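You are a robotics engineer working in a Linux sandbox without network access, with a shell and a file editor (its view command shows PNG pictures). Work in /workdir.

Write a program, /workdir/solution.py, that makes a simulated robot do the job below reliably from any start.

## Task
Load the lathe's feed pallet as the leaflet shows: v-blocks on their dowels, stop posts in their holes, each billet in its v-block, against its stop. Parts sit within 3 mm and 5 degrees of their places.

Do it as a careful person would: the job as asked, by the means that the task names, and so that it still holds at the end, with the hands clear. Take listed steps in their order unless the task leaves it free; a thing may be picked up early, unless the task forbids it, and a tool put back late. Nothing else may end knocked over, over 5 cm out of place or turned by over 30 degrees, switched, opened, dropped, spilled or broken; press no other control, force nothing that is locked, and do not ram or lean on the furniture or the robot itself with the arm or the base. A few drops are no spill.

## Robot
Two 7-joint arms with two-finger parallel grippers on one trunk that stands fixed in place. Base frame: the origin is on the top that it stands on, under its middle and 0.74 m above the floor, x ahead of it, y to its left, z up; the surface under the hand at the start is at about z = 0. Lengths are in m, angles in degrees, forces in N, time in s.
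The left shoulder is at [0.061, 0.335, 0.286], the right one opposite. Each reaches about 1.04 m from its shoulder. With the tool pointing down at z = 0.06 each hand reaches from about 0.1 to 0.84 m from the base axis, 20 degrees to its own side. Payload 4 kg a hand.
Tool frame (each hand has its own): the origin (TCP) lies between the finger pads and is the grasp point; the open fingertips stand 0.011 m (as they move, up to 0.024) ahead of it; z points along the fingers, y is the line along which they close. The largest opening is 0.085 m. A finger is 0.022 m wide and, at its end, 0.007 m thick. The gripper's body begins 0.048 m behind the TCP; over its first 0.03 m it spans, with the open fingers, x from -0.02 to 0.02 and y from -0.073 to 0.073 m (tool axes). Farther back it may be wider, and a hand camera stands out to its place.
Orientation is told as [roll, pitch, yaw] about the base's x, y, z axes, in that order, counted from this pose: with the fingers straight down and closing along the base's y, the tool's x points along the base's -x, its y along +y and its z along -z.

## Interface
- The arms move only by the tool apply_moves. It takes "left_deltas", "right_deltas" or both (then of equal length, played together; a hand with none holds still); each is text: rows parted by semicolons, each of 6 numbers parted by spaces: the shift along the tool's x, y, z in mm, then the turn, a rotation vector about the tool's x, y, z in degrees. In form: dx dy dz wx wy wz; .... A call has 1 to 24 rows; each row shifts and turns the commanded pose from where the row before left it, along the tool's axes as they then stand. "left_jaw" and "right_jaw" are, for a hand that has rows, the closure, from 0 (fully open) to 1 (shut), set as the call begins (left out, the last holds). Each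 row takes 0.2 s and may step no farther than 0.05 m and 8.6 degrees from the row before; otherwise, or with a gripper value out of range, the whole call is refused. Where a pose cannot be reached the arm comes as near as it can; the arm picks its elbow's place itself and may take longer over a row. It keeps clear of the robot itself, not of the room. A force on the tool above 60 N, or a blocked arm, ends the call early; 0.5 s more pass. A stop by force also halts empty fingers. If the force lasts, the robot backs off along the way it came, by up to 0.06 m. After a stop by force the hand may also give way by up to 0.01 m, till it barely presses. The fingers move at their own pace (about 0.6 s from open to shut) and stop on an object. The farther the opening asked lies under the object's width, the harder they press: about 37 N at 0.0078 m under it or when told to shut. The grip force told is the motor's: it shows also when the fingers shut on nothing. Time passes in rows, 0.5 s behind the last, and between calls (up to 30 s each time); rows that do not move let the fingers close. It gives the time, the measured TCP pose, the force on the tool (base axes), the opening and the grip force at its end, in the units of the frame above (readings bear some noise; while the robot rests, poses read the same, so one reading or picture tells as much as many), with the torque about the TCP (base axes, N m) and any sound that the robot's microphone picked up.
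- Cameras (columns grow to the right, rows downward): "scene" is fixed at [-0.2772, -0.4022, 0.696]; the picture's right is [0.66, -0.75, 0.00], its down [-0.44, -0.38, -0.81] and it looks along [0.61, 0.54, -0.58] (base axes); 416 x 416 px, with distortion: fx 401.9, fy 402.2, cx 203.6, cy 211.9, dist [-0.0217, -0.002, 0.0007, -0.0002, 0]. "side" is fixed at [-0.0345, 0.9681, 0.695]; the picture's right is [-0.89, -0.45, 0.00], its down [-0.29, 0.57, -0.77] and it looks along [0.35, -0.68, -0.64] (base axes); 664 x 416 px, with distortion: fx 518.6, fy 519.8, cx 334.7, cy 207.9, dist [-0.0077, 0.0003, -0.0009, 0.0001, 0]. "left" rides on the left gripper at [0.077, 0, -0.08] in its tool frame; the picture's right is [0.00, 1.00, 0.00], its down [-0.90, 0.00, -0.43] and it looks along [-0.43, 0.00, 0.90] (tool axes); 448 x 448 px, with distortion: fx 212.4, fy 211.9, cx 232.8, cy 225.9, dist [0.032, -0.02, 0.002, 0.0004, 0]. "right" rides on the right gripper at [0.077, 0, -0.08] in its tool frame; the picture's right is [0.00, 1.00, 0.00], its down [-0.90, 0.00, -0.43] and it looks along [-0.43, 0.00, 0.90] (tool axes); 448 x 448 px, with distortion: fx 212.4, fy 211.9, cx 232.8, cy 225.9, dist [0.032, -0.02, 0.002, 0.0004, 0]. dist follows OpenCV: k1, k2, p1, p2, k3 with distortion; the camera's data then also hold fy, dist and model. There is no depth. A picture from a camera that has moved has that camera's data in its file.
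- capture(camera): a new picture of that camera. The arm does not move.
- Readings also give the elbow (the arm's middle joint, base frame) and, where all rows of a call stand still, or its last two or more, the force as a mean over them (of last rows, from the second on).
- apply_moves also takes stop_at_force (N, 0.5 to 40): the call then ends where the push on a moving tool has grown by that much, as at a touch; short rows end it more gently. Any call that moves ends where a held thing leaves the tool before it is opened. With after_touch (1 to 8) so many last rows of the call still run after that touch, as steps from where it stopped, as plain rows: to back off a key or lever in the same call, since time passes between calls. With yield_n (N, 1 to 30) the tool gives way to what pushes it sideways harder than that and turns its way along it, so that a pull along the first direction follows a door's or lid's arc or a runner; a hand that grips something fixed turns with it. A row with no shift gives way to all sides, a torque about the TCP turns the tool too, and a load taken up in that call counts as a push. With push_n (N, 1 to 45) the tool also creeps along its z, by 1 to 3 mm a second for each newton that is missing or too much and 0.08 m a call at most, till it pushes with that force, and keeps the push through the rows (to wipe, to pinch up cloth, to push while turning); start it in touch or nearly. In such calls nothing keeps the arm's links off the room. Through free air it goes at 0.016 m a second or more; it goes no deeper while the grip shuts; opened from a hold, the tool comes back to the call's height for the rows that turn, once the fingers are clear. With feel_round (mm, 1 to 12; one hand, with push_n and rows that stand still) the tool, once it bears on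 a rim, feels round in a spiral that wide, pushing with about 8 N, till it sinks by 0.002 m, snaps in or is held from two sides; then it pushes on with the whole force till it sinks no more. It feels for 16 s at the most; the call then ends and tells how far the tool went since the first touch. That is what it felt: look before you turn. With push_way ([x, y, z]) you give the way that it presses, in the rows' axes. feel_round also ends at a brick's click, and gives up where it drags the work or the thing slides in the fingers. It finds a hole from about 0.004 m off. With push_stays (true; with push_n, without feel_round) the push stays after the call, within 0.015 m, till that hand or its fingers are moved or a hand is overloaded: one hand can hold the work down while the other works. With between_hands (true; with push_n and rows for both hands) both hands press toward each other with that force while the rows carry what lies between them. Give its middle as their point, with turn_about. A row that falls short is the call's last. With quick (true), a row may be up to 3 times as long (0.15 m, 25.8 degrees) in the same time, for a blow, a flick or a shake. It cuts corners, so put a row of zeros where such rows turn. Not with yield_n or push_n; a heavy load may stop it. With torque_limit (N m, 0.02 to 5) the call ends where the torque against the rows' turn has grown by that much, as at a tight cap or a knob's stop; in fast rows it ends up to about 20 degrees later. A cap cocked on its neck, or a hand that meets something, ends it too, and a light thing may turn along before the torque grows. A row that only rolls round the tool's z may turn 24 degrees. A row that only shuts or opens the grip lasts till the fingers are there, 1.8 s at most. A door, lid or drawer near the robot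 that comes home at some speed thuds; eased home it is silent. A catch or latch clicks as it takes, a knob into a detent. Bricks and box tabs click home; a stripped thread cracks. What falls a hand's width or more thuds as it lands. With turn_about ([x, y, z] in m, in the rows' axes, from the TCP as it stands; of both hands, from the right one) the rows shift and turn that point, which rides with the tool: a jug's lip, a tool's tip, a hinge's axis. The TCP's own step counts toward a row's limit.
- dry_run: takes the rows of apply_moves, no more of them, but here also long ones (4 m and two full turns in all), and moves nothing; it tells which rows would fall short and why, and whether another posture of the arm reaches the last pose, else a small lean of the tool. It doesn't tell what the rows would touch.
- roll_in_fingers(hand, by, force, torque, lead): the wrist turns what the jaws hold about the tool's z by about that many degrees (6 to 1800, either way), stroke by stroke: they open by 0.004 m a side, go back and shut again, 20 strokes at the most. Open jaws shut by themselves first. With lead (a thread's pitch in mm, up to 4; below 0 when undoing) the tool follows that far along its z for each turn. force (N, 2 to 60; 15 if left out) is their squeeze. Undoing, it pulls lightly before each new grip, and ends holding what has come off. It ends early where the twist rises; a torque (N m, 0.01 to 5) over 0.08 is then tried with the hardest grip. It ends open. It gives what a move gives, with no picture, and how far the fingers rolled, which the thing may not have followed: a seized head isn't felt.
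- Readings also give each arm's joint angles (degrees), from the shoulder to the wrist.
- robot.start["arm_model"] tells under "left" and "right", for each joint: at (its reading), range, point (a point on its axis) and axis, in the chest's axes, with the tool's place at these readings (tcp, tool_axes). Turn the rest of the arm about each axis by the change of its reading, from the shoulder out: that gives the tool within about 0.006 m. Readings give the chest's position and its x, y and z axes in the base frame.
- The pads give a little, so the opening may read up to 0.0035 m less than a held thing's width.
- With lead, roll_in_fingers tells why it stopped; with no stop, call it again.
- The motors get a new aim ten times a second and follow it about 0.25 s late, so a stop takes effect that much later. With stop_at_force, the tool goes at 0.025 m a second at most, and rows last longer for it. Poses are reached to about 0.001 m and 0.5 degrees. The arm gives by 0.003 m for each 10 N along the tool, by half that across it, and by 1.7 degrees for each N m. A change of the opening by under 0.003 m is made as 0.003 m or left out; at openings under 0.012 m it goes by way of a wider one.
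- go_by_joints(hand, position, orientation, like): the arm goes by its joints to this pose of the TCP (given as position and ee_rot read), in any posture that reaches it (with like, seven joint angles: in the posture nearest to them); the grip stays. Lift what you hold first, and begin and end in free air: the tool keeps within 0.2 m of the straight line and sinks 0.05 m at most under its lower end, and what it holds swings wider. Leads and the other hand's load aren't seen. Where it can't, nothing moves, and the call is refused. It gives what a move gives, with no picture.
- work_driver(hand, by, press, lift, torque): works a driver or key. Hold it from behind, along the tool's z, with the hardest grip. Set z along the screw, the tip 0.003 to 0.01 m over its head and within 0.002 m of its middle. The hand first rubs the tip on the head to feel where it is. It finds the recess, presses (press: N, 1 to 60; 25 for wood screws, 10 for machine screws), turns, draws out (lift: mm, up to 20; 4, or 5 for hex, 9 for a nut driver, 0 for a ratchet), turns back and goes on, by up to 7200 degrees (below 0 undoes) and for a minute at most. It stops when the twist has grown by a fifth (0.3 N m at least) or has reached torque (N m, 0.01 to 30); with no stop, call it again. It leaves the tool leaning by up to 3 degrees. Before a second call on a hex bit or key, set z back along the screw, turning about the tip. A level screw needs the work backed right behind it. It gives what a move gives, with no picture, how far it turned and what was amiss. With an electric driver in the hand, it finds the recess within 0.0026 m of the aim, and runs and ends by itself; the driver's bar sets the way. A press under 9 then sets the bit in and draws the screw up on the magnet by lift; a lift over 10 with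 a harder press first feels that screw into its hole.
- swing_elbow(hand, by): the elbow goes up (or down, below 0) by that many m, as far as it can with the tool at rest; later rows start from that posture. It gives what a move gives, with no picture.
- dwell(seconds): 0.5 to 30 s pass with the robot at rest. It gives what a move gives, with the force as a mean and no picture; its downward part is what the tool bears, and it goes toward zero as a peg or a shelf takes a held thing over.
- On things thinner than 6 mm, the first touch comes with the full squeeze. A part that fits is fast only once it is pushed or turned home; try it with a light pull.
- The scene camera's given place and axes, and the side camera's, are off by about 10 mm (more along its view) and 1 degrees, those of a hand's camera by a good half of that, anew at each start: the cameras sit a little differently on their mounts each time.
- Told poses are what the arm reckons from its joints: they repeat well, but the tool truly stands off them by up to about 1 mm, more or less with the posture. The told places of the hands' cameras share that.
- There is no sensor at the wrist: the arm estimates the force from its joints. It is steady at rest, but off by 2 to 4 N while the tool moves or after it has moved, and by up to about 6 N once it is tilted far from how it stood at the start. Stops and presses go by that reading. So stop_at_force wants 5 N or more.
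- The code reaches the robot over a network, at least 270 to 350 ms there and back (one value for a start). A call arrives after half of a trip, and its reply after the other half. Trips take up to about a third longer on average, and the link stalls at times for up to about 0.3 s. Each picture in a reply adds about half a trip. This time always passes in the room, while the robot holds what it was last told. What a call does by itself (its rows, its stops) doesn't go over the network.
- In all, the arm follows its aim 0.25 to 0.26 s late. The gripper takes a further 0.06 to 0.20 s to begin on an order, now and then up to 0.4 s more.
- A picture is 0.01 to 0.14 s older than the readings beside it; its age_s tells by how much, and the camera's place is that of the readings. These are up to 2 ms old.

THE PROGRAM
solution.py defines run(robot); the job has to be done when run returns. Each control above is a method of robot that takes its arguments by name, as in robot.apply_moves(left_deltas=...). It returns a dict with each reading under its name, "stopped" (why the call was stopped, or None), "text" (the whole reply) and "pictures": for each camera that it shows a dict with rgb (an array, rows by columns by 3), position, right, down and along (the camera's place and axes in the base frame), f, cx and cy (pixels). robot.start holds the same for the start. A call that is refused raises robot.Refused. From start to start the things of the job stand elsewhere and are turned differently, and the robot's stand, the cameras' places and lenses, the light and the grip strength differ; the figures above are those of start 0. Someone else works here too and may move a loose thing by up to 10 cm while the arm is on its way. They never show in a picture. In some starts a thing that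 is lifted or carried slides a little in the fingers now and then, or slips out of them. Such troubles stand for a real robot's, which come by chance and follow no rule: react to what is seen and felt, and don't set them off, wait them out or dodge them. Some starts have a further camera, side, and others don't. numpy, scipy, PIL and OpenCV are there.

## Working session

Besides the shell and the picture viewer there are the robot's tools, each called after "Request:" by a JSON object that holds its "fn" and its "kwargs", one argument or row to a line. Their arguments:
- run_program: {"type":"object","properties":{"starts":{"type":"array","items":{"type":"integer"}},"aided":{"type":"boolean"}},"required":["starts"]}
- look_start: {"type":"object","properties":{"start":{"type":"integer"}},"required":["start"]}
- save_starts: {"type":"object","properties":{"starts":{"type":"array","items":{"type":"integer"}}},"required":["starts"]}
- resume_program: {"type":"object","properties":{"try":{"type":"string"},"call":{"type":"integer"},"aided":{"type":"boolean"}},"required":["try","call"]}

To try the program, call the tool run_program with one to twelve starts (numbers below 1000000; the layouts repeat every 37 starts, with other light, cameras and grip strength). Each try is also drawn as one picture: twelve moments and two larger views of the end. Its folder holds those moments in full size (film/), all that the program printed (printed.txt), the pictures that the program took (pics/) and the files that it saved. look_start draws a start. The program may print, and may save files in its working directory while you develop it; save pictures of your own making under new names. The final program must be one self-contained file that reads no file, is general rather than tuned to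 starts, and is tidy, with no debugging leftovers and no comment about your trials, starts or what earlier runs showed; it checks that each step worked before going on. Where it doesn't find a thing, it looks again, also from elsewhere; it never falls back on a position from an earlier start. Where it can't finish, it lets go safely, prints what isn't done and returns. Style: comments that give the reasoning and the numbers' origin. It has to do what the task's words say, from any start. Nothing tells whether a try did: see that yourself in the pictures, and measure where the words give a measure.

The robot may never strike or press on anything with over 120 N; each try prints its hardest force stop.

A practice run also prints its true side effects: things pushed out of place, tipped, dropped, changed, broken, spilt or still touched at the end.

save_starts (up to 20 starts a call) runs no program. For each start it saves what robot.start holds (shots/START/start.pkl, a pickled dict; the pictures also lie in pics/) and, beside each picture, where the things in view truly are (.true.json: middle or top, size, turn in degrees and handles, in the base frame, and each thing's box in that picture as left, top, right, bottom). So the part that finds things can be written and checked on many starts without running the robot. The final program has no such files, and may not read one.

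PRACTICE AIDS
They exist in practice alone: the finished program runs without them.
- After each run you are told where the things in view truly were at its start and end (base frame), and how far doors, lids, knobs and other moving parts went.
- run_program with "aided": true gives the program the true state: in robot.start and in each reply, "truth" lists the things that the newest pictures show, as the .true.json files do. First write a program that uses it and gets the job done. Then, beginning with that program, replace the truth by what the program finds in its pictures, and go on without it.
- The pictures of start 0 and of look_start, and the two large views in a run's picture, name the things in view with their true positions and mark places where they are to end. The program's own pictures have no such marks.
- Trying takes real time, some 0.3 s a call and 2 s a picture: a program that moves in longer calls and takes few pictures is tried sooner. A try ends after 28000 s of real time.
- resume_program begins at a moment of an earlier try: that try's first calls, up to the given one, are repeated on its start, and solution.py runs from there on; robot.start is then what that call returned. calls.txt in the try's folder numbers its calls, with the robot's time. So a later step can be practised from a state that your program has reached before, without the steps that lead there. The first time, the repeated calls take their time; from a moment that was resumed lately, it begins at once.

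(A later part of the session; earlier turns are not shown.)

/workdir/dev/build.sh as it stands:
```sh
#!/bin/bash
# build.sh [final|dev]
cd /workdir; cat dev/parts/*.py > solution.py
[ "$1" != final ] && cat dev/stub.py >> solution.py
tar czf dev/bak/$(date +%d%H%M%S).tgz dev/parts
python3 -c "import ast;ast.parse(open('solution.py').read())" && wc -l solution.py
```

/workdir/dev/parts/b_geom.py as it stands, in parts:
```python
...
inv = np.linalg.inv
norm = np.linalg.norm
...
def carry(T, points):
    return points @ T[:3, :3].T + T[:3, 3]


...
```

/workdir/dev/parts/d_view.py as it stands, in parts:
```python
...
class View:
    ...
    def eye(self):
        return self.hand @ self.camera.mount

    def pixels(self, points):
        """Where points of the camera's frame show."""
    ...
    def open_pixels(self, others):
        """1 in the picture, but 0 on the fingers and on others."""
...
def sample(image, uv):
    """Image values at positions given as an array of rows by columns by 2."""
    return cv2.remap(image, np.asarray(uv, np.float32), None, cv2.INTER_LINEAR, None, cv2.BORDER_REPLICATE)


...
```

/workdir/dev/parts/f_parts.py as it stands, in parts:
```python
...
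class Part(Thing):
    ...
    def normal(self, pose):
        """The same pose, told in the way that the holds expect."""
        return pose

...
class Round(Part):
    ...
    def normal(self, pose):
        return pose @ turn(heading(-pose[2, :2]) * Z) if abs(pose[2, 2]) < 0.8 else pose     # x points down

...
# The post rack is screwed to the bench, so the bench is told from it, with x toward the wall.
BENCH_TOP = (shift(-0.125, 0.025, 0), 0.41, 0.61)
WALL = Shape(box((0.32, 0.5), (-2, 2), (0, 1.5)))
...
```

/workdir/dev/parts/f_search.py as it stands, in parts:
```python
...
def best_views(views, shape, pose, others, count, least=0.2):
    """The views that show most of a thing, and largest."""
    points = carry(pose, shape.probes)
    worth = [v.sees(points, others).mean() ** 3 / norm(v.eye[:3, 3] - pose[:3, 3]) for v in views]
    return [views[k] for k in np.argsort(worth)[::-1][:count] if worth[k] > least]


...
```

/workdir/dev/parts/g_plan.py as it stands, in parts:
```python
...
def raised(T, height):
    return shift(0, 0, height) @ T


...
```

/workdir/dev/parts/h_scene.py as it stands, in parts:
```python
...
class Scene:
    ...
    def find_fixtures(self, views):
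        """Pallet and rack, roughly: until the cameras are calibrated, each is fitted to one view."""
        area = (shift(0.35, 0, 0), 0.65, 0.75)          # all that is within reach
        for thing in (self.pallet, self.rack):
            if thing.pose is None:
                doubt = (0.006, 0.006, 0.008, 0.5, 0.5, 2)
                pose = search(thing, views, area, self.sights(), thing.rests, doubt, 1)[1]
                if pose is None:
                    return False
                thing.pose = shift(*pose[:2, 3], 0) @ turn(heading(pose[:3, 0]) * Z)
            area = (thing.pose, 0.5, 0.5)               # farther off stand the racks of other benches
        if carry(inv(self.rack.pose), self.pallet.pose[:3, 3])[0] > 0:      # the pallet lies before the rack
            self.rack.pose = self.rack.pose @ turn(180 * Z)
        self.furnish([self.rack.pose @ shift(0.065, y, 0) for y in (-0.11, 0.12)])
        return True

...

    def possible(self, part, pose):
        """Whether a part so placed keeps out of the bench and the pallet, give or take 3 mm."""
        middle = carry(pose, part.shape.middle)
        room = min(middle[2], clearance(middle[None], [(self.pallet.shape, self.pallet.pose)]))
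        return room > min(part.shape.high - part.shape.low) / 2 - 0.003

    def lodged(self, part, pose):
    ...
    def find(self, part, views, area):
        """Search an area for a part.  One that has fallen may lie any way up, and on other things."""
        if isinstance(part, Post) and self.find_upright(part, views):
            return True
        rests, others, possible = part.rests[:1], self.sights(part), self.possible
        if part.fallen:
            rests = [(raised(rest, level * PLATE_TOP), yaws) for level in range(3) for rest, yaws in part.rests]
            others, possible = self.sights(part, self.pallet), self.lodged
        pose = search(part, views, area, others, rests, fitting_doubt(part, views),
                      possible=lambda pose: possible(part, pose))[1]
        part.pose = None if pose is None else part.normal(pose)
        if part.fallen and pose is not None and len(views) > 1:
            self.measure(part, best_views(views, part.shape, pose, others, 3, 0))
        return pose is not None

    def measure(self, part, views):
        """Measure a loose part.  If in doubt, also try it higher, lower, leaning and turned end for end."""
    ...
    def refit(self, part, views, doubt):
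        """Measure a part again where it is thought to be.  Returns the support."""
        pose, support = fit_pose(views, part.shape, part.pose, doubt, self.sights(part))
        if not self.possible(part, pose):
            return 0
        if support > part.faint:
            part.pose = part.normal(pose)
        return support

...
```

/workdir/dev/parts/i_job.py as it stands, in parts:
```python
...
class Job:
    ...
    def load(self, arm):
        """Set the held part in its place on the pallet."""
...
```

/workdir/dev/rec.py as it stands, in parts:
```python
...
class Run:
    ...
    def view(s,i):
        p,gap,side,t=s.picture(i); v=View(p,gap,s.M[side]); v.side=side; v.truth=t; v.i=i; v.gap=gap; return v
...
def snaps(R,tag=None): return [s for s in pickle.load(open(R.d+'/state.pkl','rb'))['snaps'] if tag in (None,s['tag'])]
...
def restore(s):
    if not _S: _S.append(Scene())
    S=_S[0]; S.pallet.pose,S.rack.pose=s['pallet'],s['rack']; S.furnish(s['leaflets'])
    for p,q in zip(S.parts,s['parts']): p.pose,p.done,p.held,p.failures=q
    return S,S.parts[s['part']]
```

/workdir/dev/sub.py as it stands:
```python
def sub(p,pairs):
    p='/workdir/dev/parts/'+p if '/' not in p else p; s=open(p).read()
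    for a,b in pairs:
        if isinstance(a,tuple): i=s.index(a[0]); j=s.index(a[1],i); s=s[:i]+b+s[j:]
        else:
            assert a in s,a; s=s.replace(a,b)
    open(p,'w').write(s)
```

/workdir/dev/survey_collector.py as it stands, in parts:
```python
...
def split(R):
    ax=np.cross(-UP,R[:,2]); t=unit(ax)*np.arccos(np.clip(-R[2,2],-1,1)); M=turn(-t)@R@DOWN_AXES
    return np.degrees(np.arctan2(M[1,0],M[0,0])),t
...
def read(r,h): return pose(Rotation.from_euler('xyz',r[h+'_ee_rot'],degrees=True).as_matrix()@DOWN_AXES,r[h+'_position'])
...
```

View /workdir/dev/a.png

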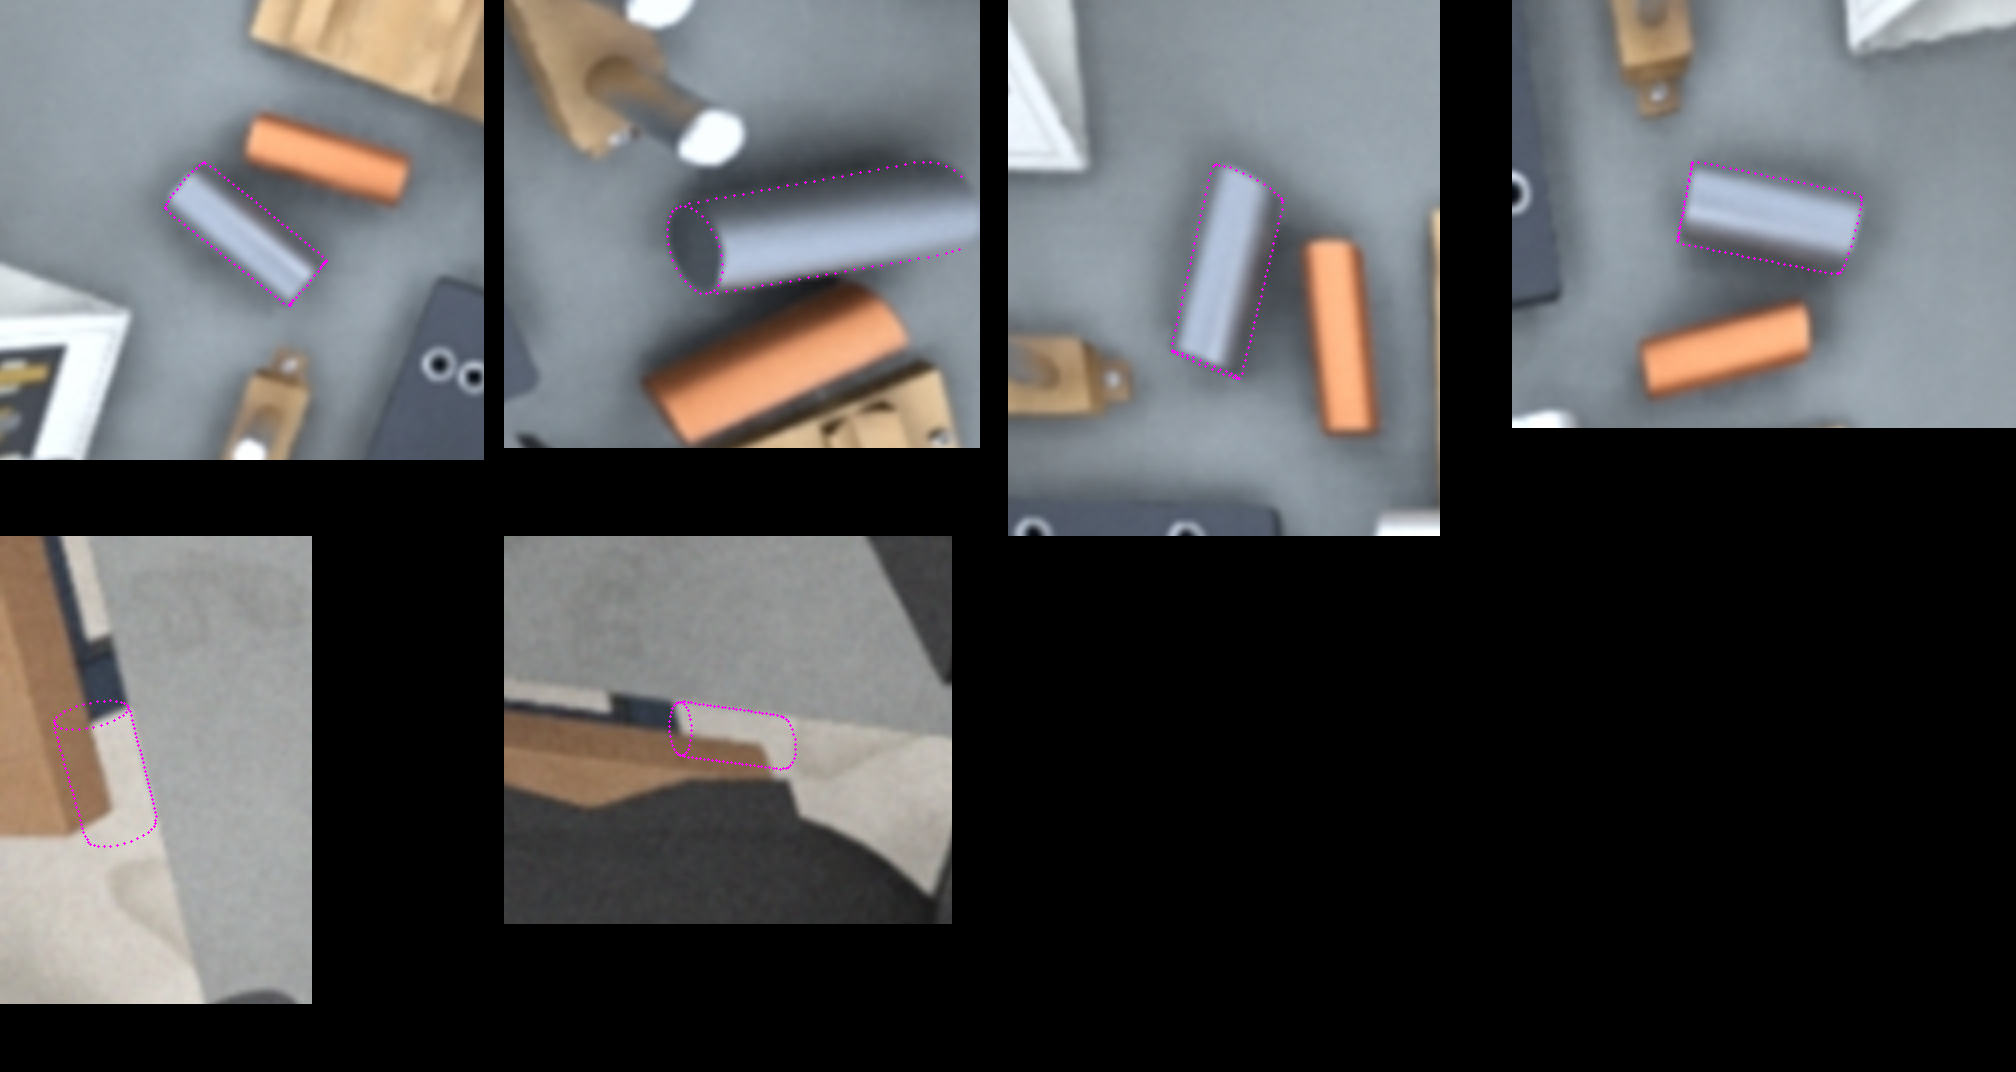

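```bash
cd /workdir && python3 - <<'E'
exec(open('/workdir/dev/sub.py').read())
sub('/workdir/dev/parts/h_scene.py',[('''    def possible(self, part, pose):
        """Whether a part so placed keeps out of the bench and the pallet, give or take 3 mm."""
''','''    def possible(self, part, pose, slack=0.007):
        """Whether a part so placed keeps out of the bench and the pallet, within the error of far views."""
'''),("/ 2 - 0.003\n","/ 2 - slack\n"),
("""        part.pose = None if pose is None else part.normal(pose)
        if part.fallen and pose is not None and len(views) > 1:
            self.measure(part, best_views(views, part.shape, pose, others, 3, 0))
        return pose is not None
""","""        if pose is None:
            return False
        part.pose = part.normal(raised(pose, max(0, -carry(pose, part.shape.corners)[:, 2].min())))
        if part.fallen and len(views) > 1:
            self.measure(part, best_views(views, part.shape, pose, others, 3, 0))
        return True
"""),("if not self.possible(part, pose):","if not self.possible(part, pose, 0.003):")])
E
grep -n "\.find(" dev/parts/*.py; cat dev/t_scene.py
```

```text
dev/parts/h_scene.py:173:        self.find(part, [view], (shift(*part.last_seen[:2], 0), 0.15, 0.15))
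dev/parts/i_job.py:109:            self.scene.find(part, views, self.scene.bench)
dev/parts/i_job.py:118:            if views and scene.find(part, views, (shift(point), 0.22, 0.22)):
dev/parts/i_job.py:122:            if views and scene.find(part, views, scene.bench):
exec(open('/workdir/dev/data.py').read())
only=[int(a) for a in sys.argv[1:]]
for s,V,M,T in dataset():
    if only and s not in only: continue
    t0=time.time(); S=Scene(); sv=[v for v in V if v.tag=='survey']
    for h in M: M[h].bench=bench_tones([v for v in sv if v.side==h])
    ok=S.find_fixtures(sv); out='%d %s'%(s,ok)
    P=[tpose(t) for t in T if 'pallet' in t['name']][0]
    Q=np.array([t['centre'] for t in T if 'post' in t['name']]); F=shift(Q.mean(0)*[1,1,0])@turn((0 if np.ptp(Q[:,0])<.05 else -90)*Z)
    e=lambda A,B:'None' if A is None else '%.0fmm/%.1f'%(apart(A,B)[0]*1e3,apart(A,B)[1])
    out+=' pal %s rack %s %.0fs|'%(e(S.pallet.pose,P),e(S.rack.pose,F),time.time()-t0)
    if ok:
        for h in M:
            m,pose,sup=fit_mount([v for v in V if v.side==h and v.tag=='calib'],S.pallet.shape,S.pallet.pose); M[h].mount=m; S.pallet.pose=pose; out+=' %.2f'%sup
        S.refine_fixtures(V); L=[twist(inv(F)@T_)[[0,1,5]].round(3) for sh,T_ in S.fixtures if sh is LEAFLET]
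        out+=' pal %s rack %s leaf %s %.0fs|'%(e(S.pallet.pose,P),e(S.rack.pose,F),L,time.time()-t0)
        for p in S.missing():
            S.find(p,V,S.bench); t=[t for t in T if t['name']==p.name][0]
            if p.pose is None: out+=' %s:NONE'%p.colour; continue
            err=norm(carry(p.pose,p.shape.middle)-t['centre'])*1e3; dy=abs((heading(p.pose[:3,0 if isinstance(p,Block) else 2])-t['yaw']+90)%180-90)
            if err>4 or dy>4: out+=' %s:E%.0f/Y%.0f'%(p.colour,err,dy)
    print(out,'%.0fs'%(time.time()-t0),flush=True)
```

```bash
cd /workdir && cat > dev/x.py <<'E'
exec(open('/workdir/dev/rec.py').read())
ims=[]
for st in (14,21,26):
    R=Run(f'019_start{st}')
    V=[R.view(i) for i in R.caps[:16]]
    S,part=restore(snaps(R,'plan')[0]); F=S.rack.pose
    xs,ys=np.meshgrid(np.arange(-.65,.45,.002),np.arange(-.8,.8,.002))
    P=carry(F,np.c_[xs.ravel(),ys.ravel(),0*xs.ravel()])
    best=np.zeros(xs.shape); im=np.zeros(xs.shape+(3,))
    for v in V:
        l=carry(inv(v.eye),P); uv=v.pixels(l).reshape(*xs.shape,2)
        w=((v.eye[2,3])**2/norm(l,axis=1)**3*(l[:,2]>.02)).reshape(xs.shape)*sample(v.open_pixels([]),uv)
        m=w>best; im[m]=sample(v.rgb,uv)[m]; best=np.maximum(best,w)
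    im=im[...,::-1].clip(0,255).astype(np.uint8).copy()
    c=BENCH_TOP[0][:2,3]; p=lambda x,y:(int((x+.65)/.002),int((y+.8)/.002))
    cv2.rectangle(im,p(c[0]-BENCH_TOP[1],c[1]-BENCH_TOP[2]),p(c[0]+BENCH_TOP[1],c[1]+BENCH_TOP[2]),(0,0,255),1)
    ims.append(im)
cv2.imwrite('dev/a.png',np.hstack(ims))
E
python3 dev/x.py
```

```text
(no output)
```

View /workdir/dev/a.png

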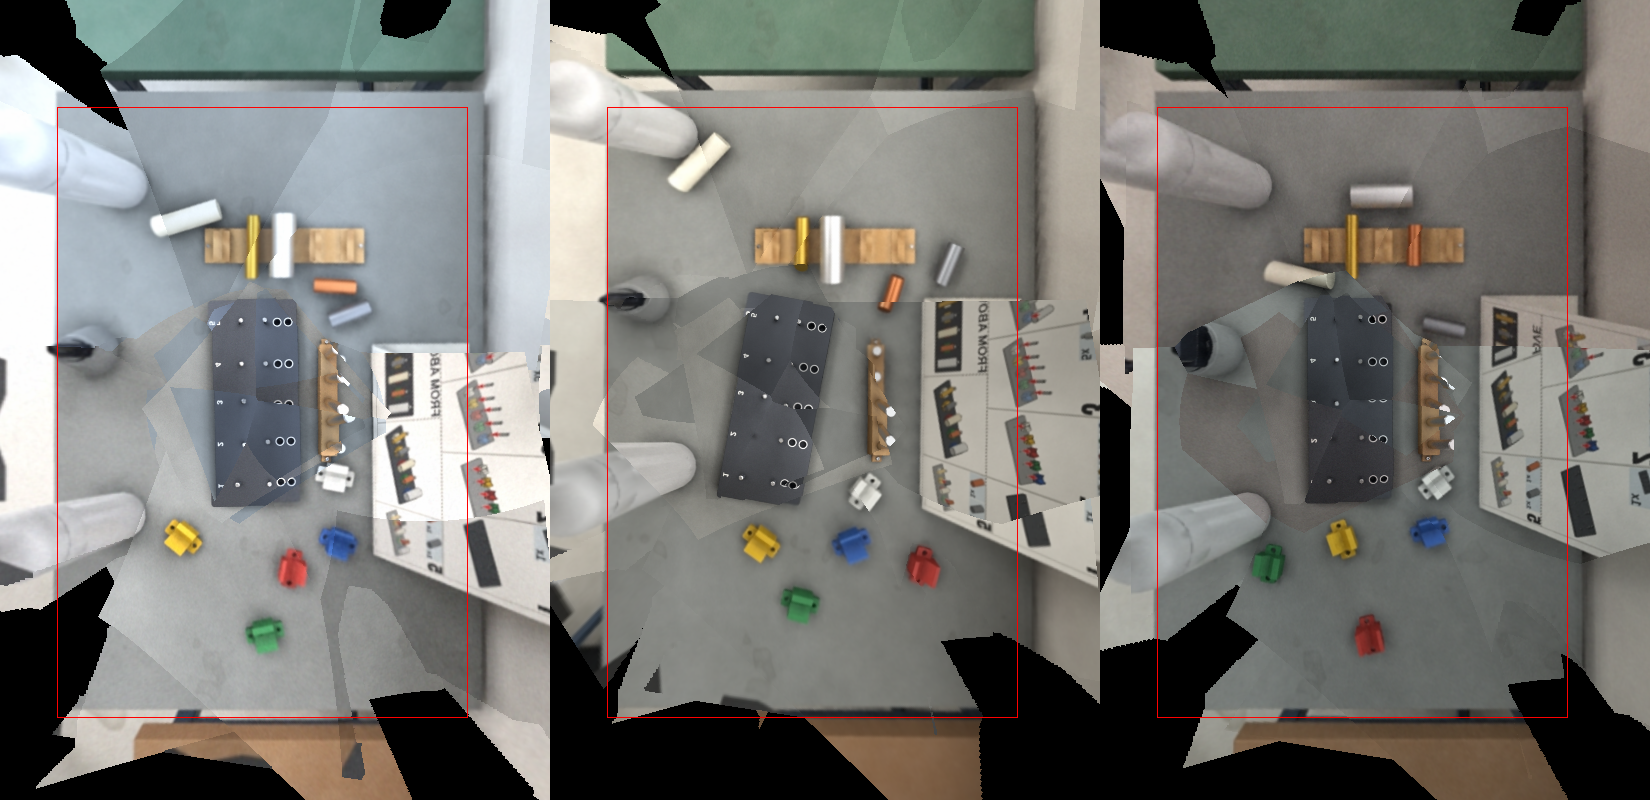

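```bash
cd /workdir && ls -d runs/01[2-9]* | tr '\n' ' '; python3 - <<'E'
import glob,json
import numpy as np
for d in sorted(glob.glob('/workdir/shots/*'),key=lambda d:int(d.split('/')[-1])):
    T={}
    for f in glob.glob(d+'/pics/*.true.json'):
        for t in json.load(open(f))['things']: T[(t['name'],tuple(t['centre']))]=t
    Q=np.array([t['centre'] for t in T.values() if 'post' in t['name']]); c=Q.mean(0); rot=np.ptp(Q[:,0])>.05
    P=np.array([t['centre'] for t in T.values()])-c
    if rot: P=np.c_[-P[:,1],P[:,0]]
    print(d.split('/')[-1],c[:2].round(3),'ROT' if rot else '', P[:,:2].min(0).round(2),P[:,:2].max(0).round(2))
E
```

```text
runs/012_start2 runs/012_start5 runs/013_start5 runs/014_start5 runs/015_start5 runs/016_start2 runs/017_start10 runs/017_start12 runs/017_start13 runs/017_start21 runs/017_start24 runs/017_start3 runs/017_start30 runs/017_start4 runs/017_start6 runs/017_start7 runs/017_start8 runs/017_start9 runs/018_start11 runs/018_start13 runs/018_start14 runs/018_start15 runs/018_start16 runs/018_start17 runs/018_start18 runs/018_start19 runs/018_start20 runs/018_start22 runs/018_start23 runs/018_start31 runs/019_start0 runs/019_start1 runs/019_start14 runs/019_start19 runs/019_start21 runs/019_start25 runs/019_start26 runs/019_start27 runs/019_start28 runs/019_start31 runs/019_start32 runs/019_start4 0 [0.465 0.2  ]  [-0.24 -0.44] [0.13 0.44]
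1 [0.465 0.05 ]  [-0.29 -0.36] [0.04 0.46]
2 [0.415 0.15 ]  [-0.22 -0.31] [0.03 0.48]
3 [0.465 0.2  ]  [-0.22 -0.41] [0.16 0.38]
4 [0.465 0.1  ]  [-0.28 -0.31] [0.2  0.46]
5 [ 0.55  -0.115] ROT [-0.27 -0.41] [0.13 0.42]
6 [0.465 0.1  ]  [-0.26 -0.31] [0.17 0.42]
7 [0.465 0.2  ]  [-0.31 -0.31] [0.08 0.4 ]
8 [0.465 0.   ]  [-0.22 -0.31] [0.16 0.39]
9 [0.415 0.1  ]  [-0.29 -0.31] [0.08 0.46]
10 [0.415 0.1  ]  [-0.36 -0.32] [0.1  0.42]
11 [0.465 0.2  ]  [-0.27 -0.4 ] [0.04 0.49]
12 [0.465 0.1  ]  [-0.34 -0.31] [0.07 0.51]
13 [0.465 0.2  ]  [-0.26 -0.46] [0.13 0.49]
14 [0.465 0.1  ]  [-0.28 -0.36] [0.04 0.46]
15 [0.415 0.15 ]  [-0.3 -0.4] [0.12 0.42]
16 [0.465 0.2  ]  [-0.26 -0.42] [0.17 0.42]
17 [0.465 0.2  ]  [-0.29 -0.35] [0.14 0.41]
18 [0.465 0.2  ]  [-0.2  -0.41] [0.12 0.43]
19 [0.465 0.2  ]  [-0.23 -0.31] [0.07 0.44]
20 [0.465 0.1  ]  [-0.21 -0.34] [0.12 0.38]
21 [0.465 0.2  ]  [-0.34 -0.48] [0.14 0.4 ]
22 [0.465 0.2  ]  [-0.29 -0.43] [0.1  0.43]
23 [0.465 0.2  ]  [-0.38 -0.41] [0.14 0.46]
24 [0.415 0.15 ]  [-0.29 -0.36] [0.06 0.4 ]
25 [0.465 0.2  ]  [-0.38 -0.32] [0.18 0.44]
26 [0.415 0.1  ]  [-0.31 -0.41] [0.03 0.47]
27 [0.465 0.15 ]  [-0.31 -0.35] [0.06 0.44]
28 [0.465 0.1  ]  [-0.26 -0.42] [0.06 0.42]
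29 [0.465 0.2  ]  [-0.28 -0.34] [0.14 0.39]
30 [0.465 0.2  ]  [-0.22 -0.39] [0.16 0.5 ]
31 [0.465 0.2  ]  [-0.25 -0.31] [0.07 0.45]
32 [0.465 0.1  ]  [-0.31 -0.39] [0.09 0.4 ]
33 [0.465 0.2  ]  [-0.22 -0.48] [0.16 0.38]
34 [0.465 0.2  ]  [-0.24 -0.38] [0.11 0.39]
35 [0.465 0.2  ]  [-0.29 -0.39] [0.07 0.44]
36 [0.465 0.1  ]  [-0.28 -0.35] [0.04 0.4 ]
```

```bash
cd /workdir && sed -i 's/BENCH_TOP = (shift(-0.125, 0.025, 0), 0.41, 0.61)/BENCH_TOP = (shift(-0.12, 0, 0), 0.40, 0.59)/' dev/parts/f_parts.py && dev/build.sh dev
```

```text
1896 solution.py
```

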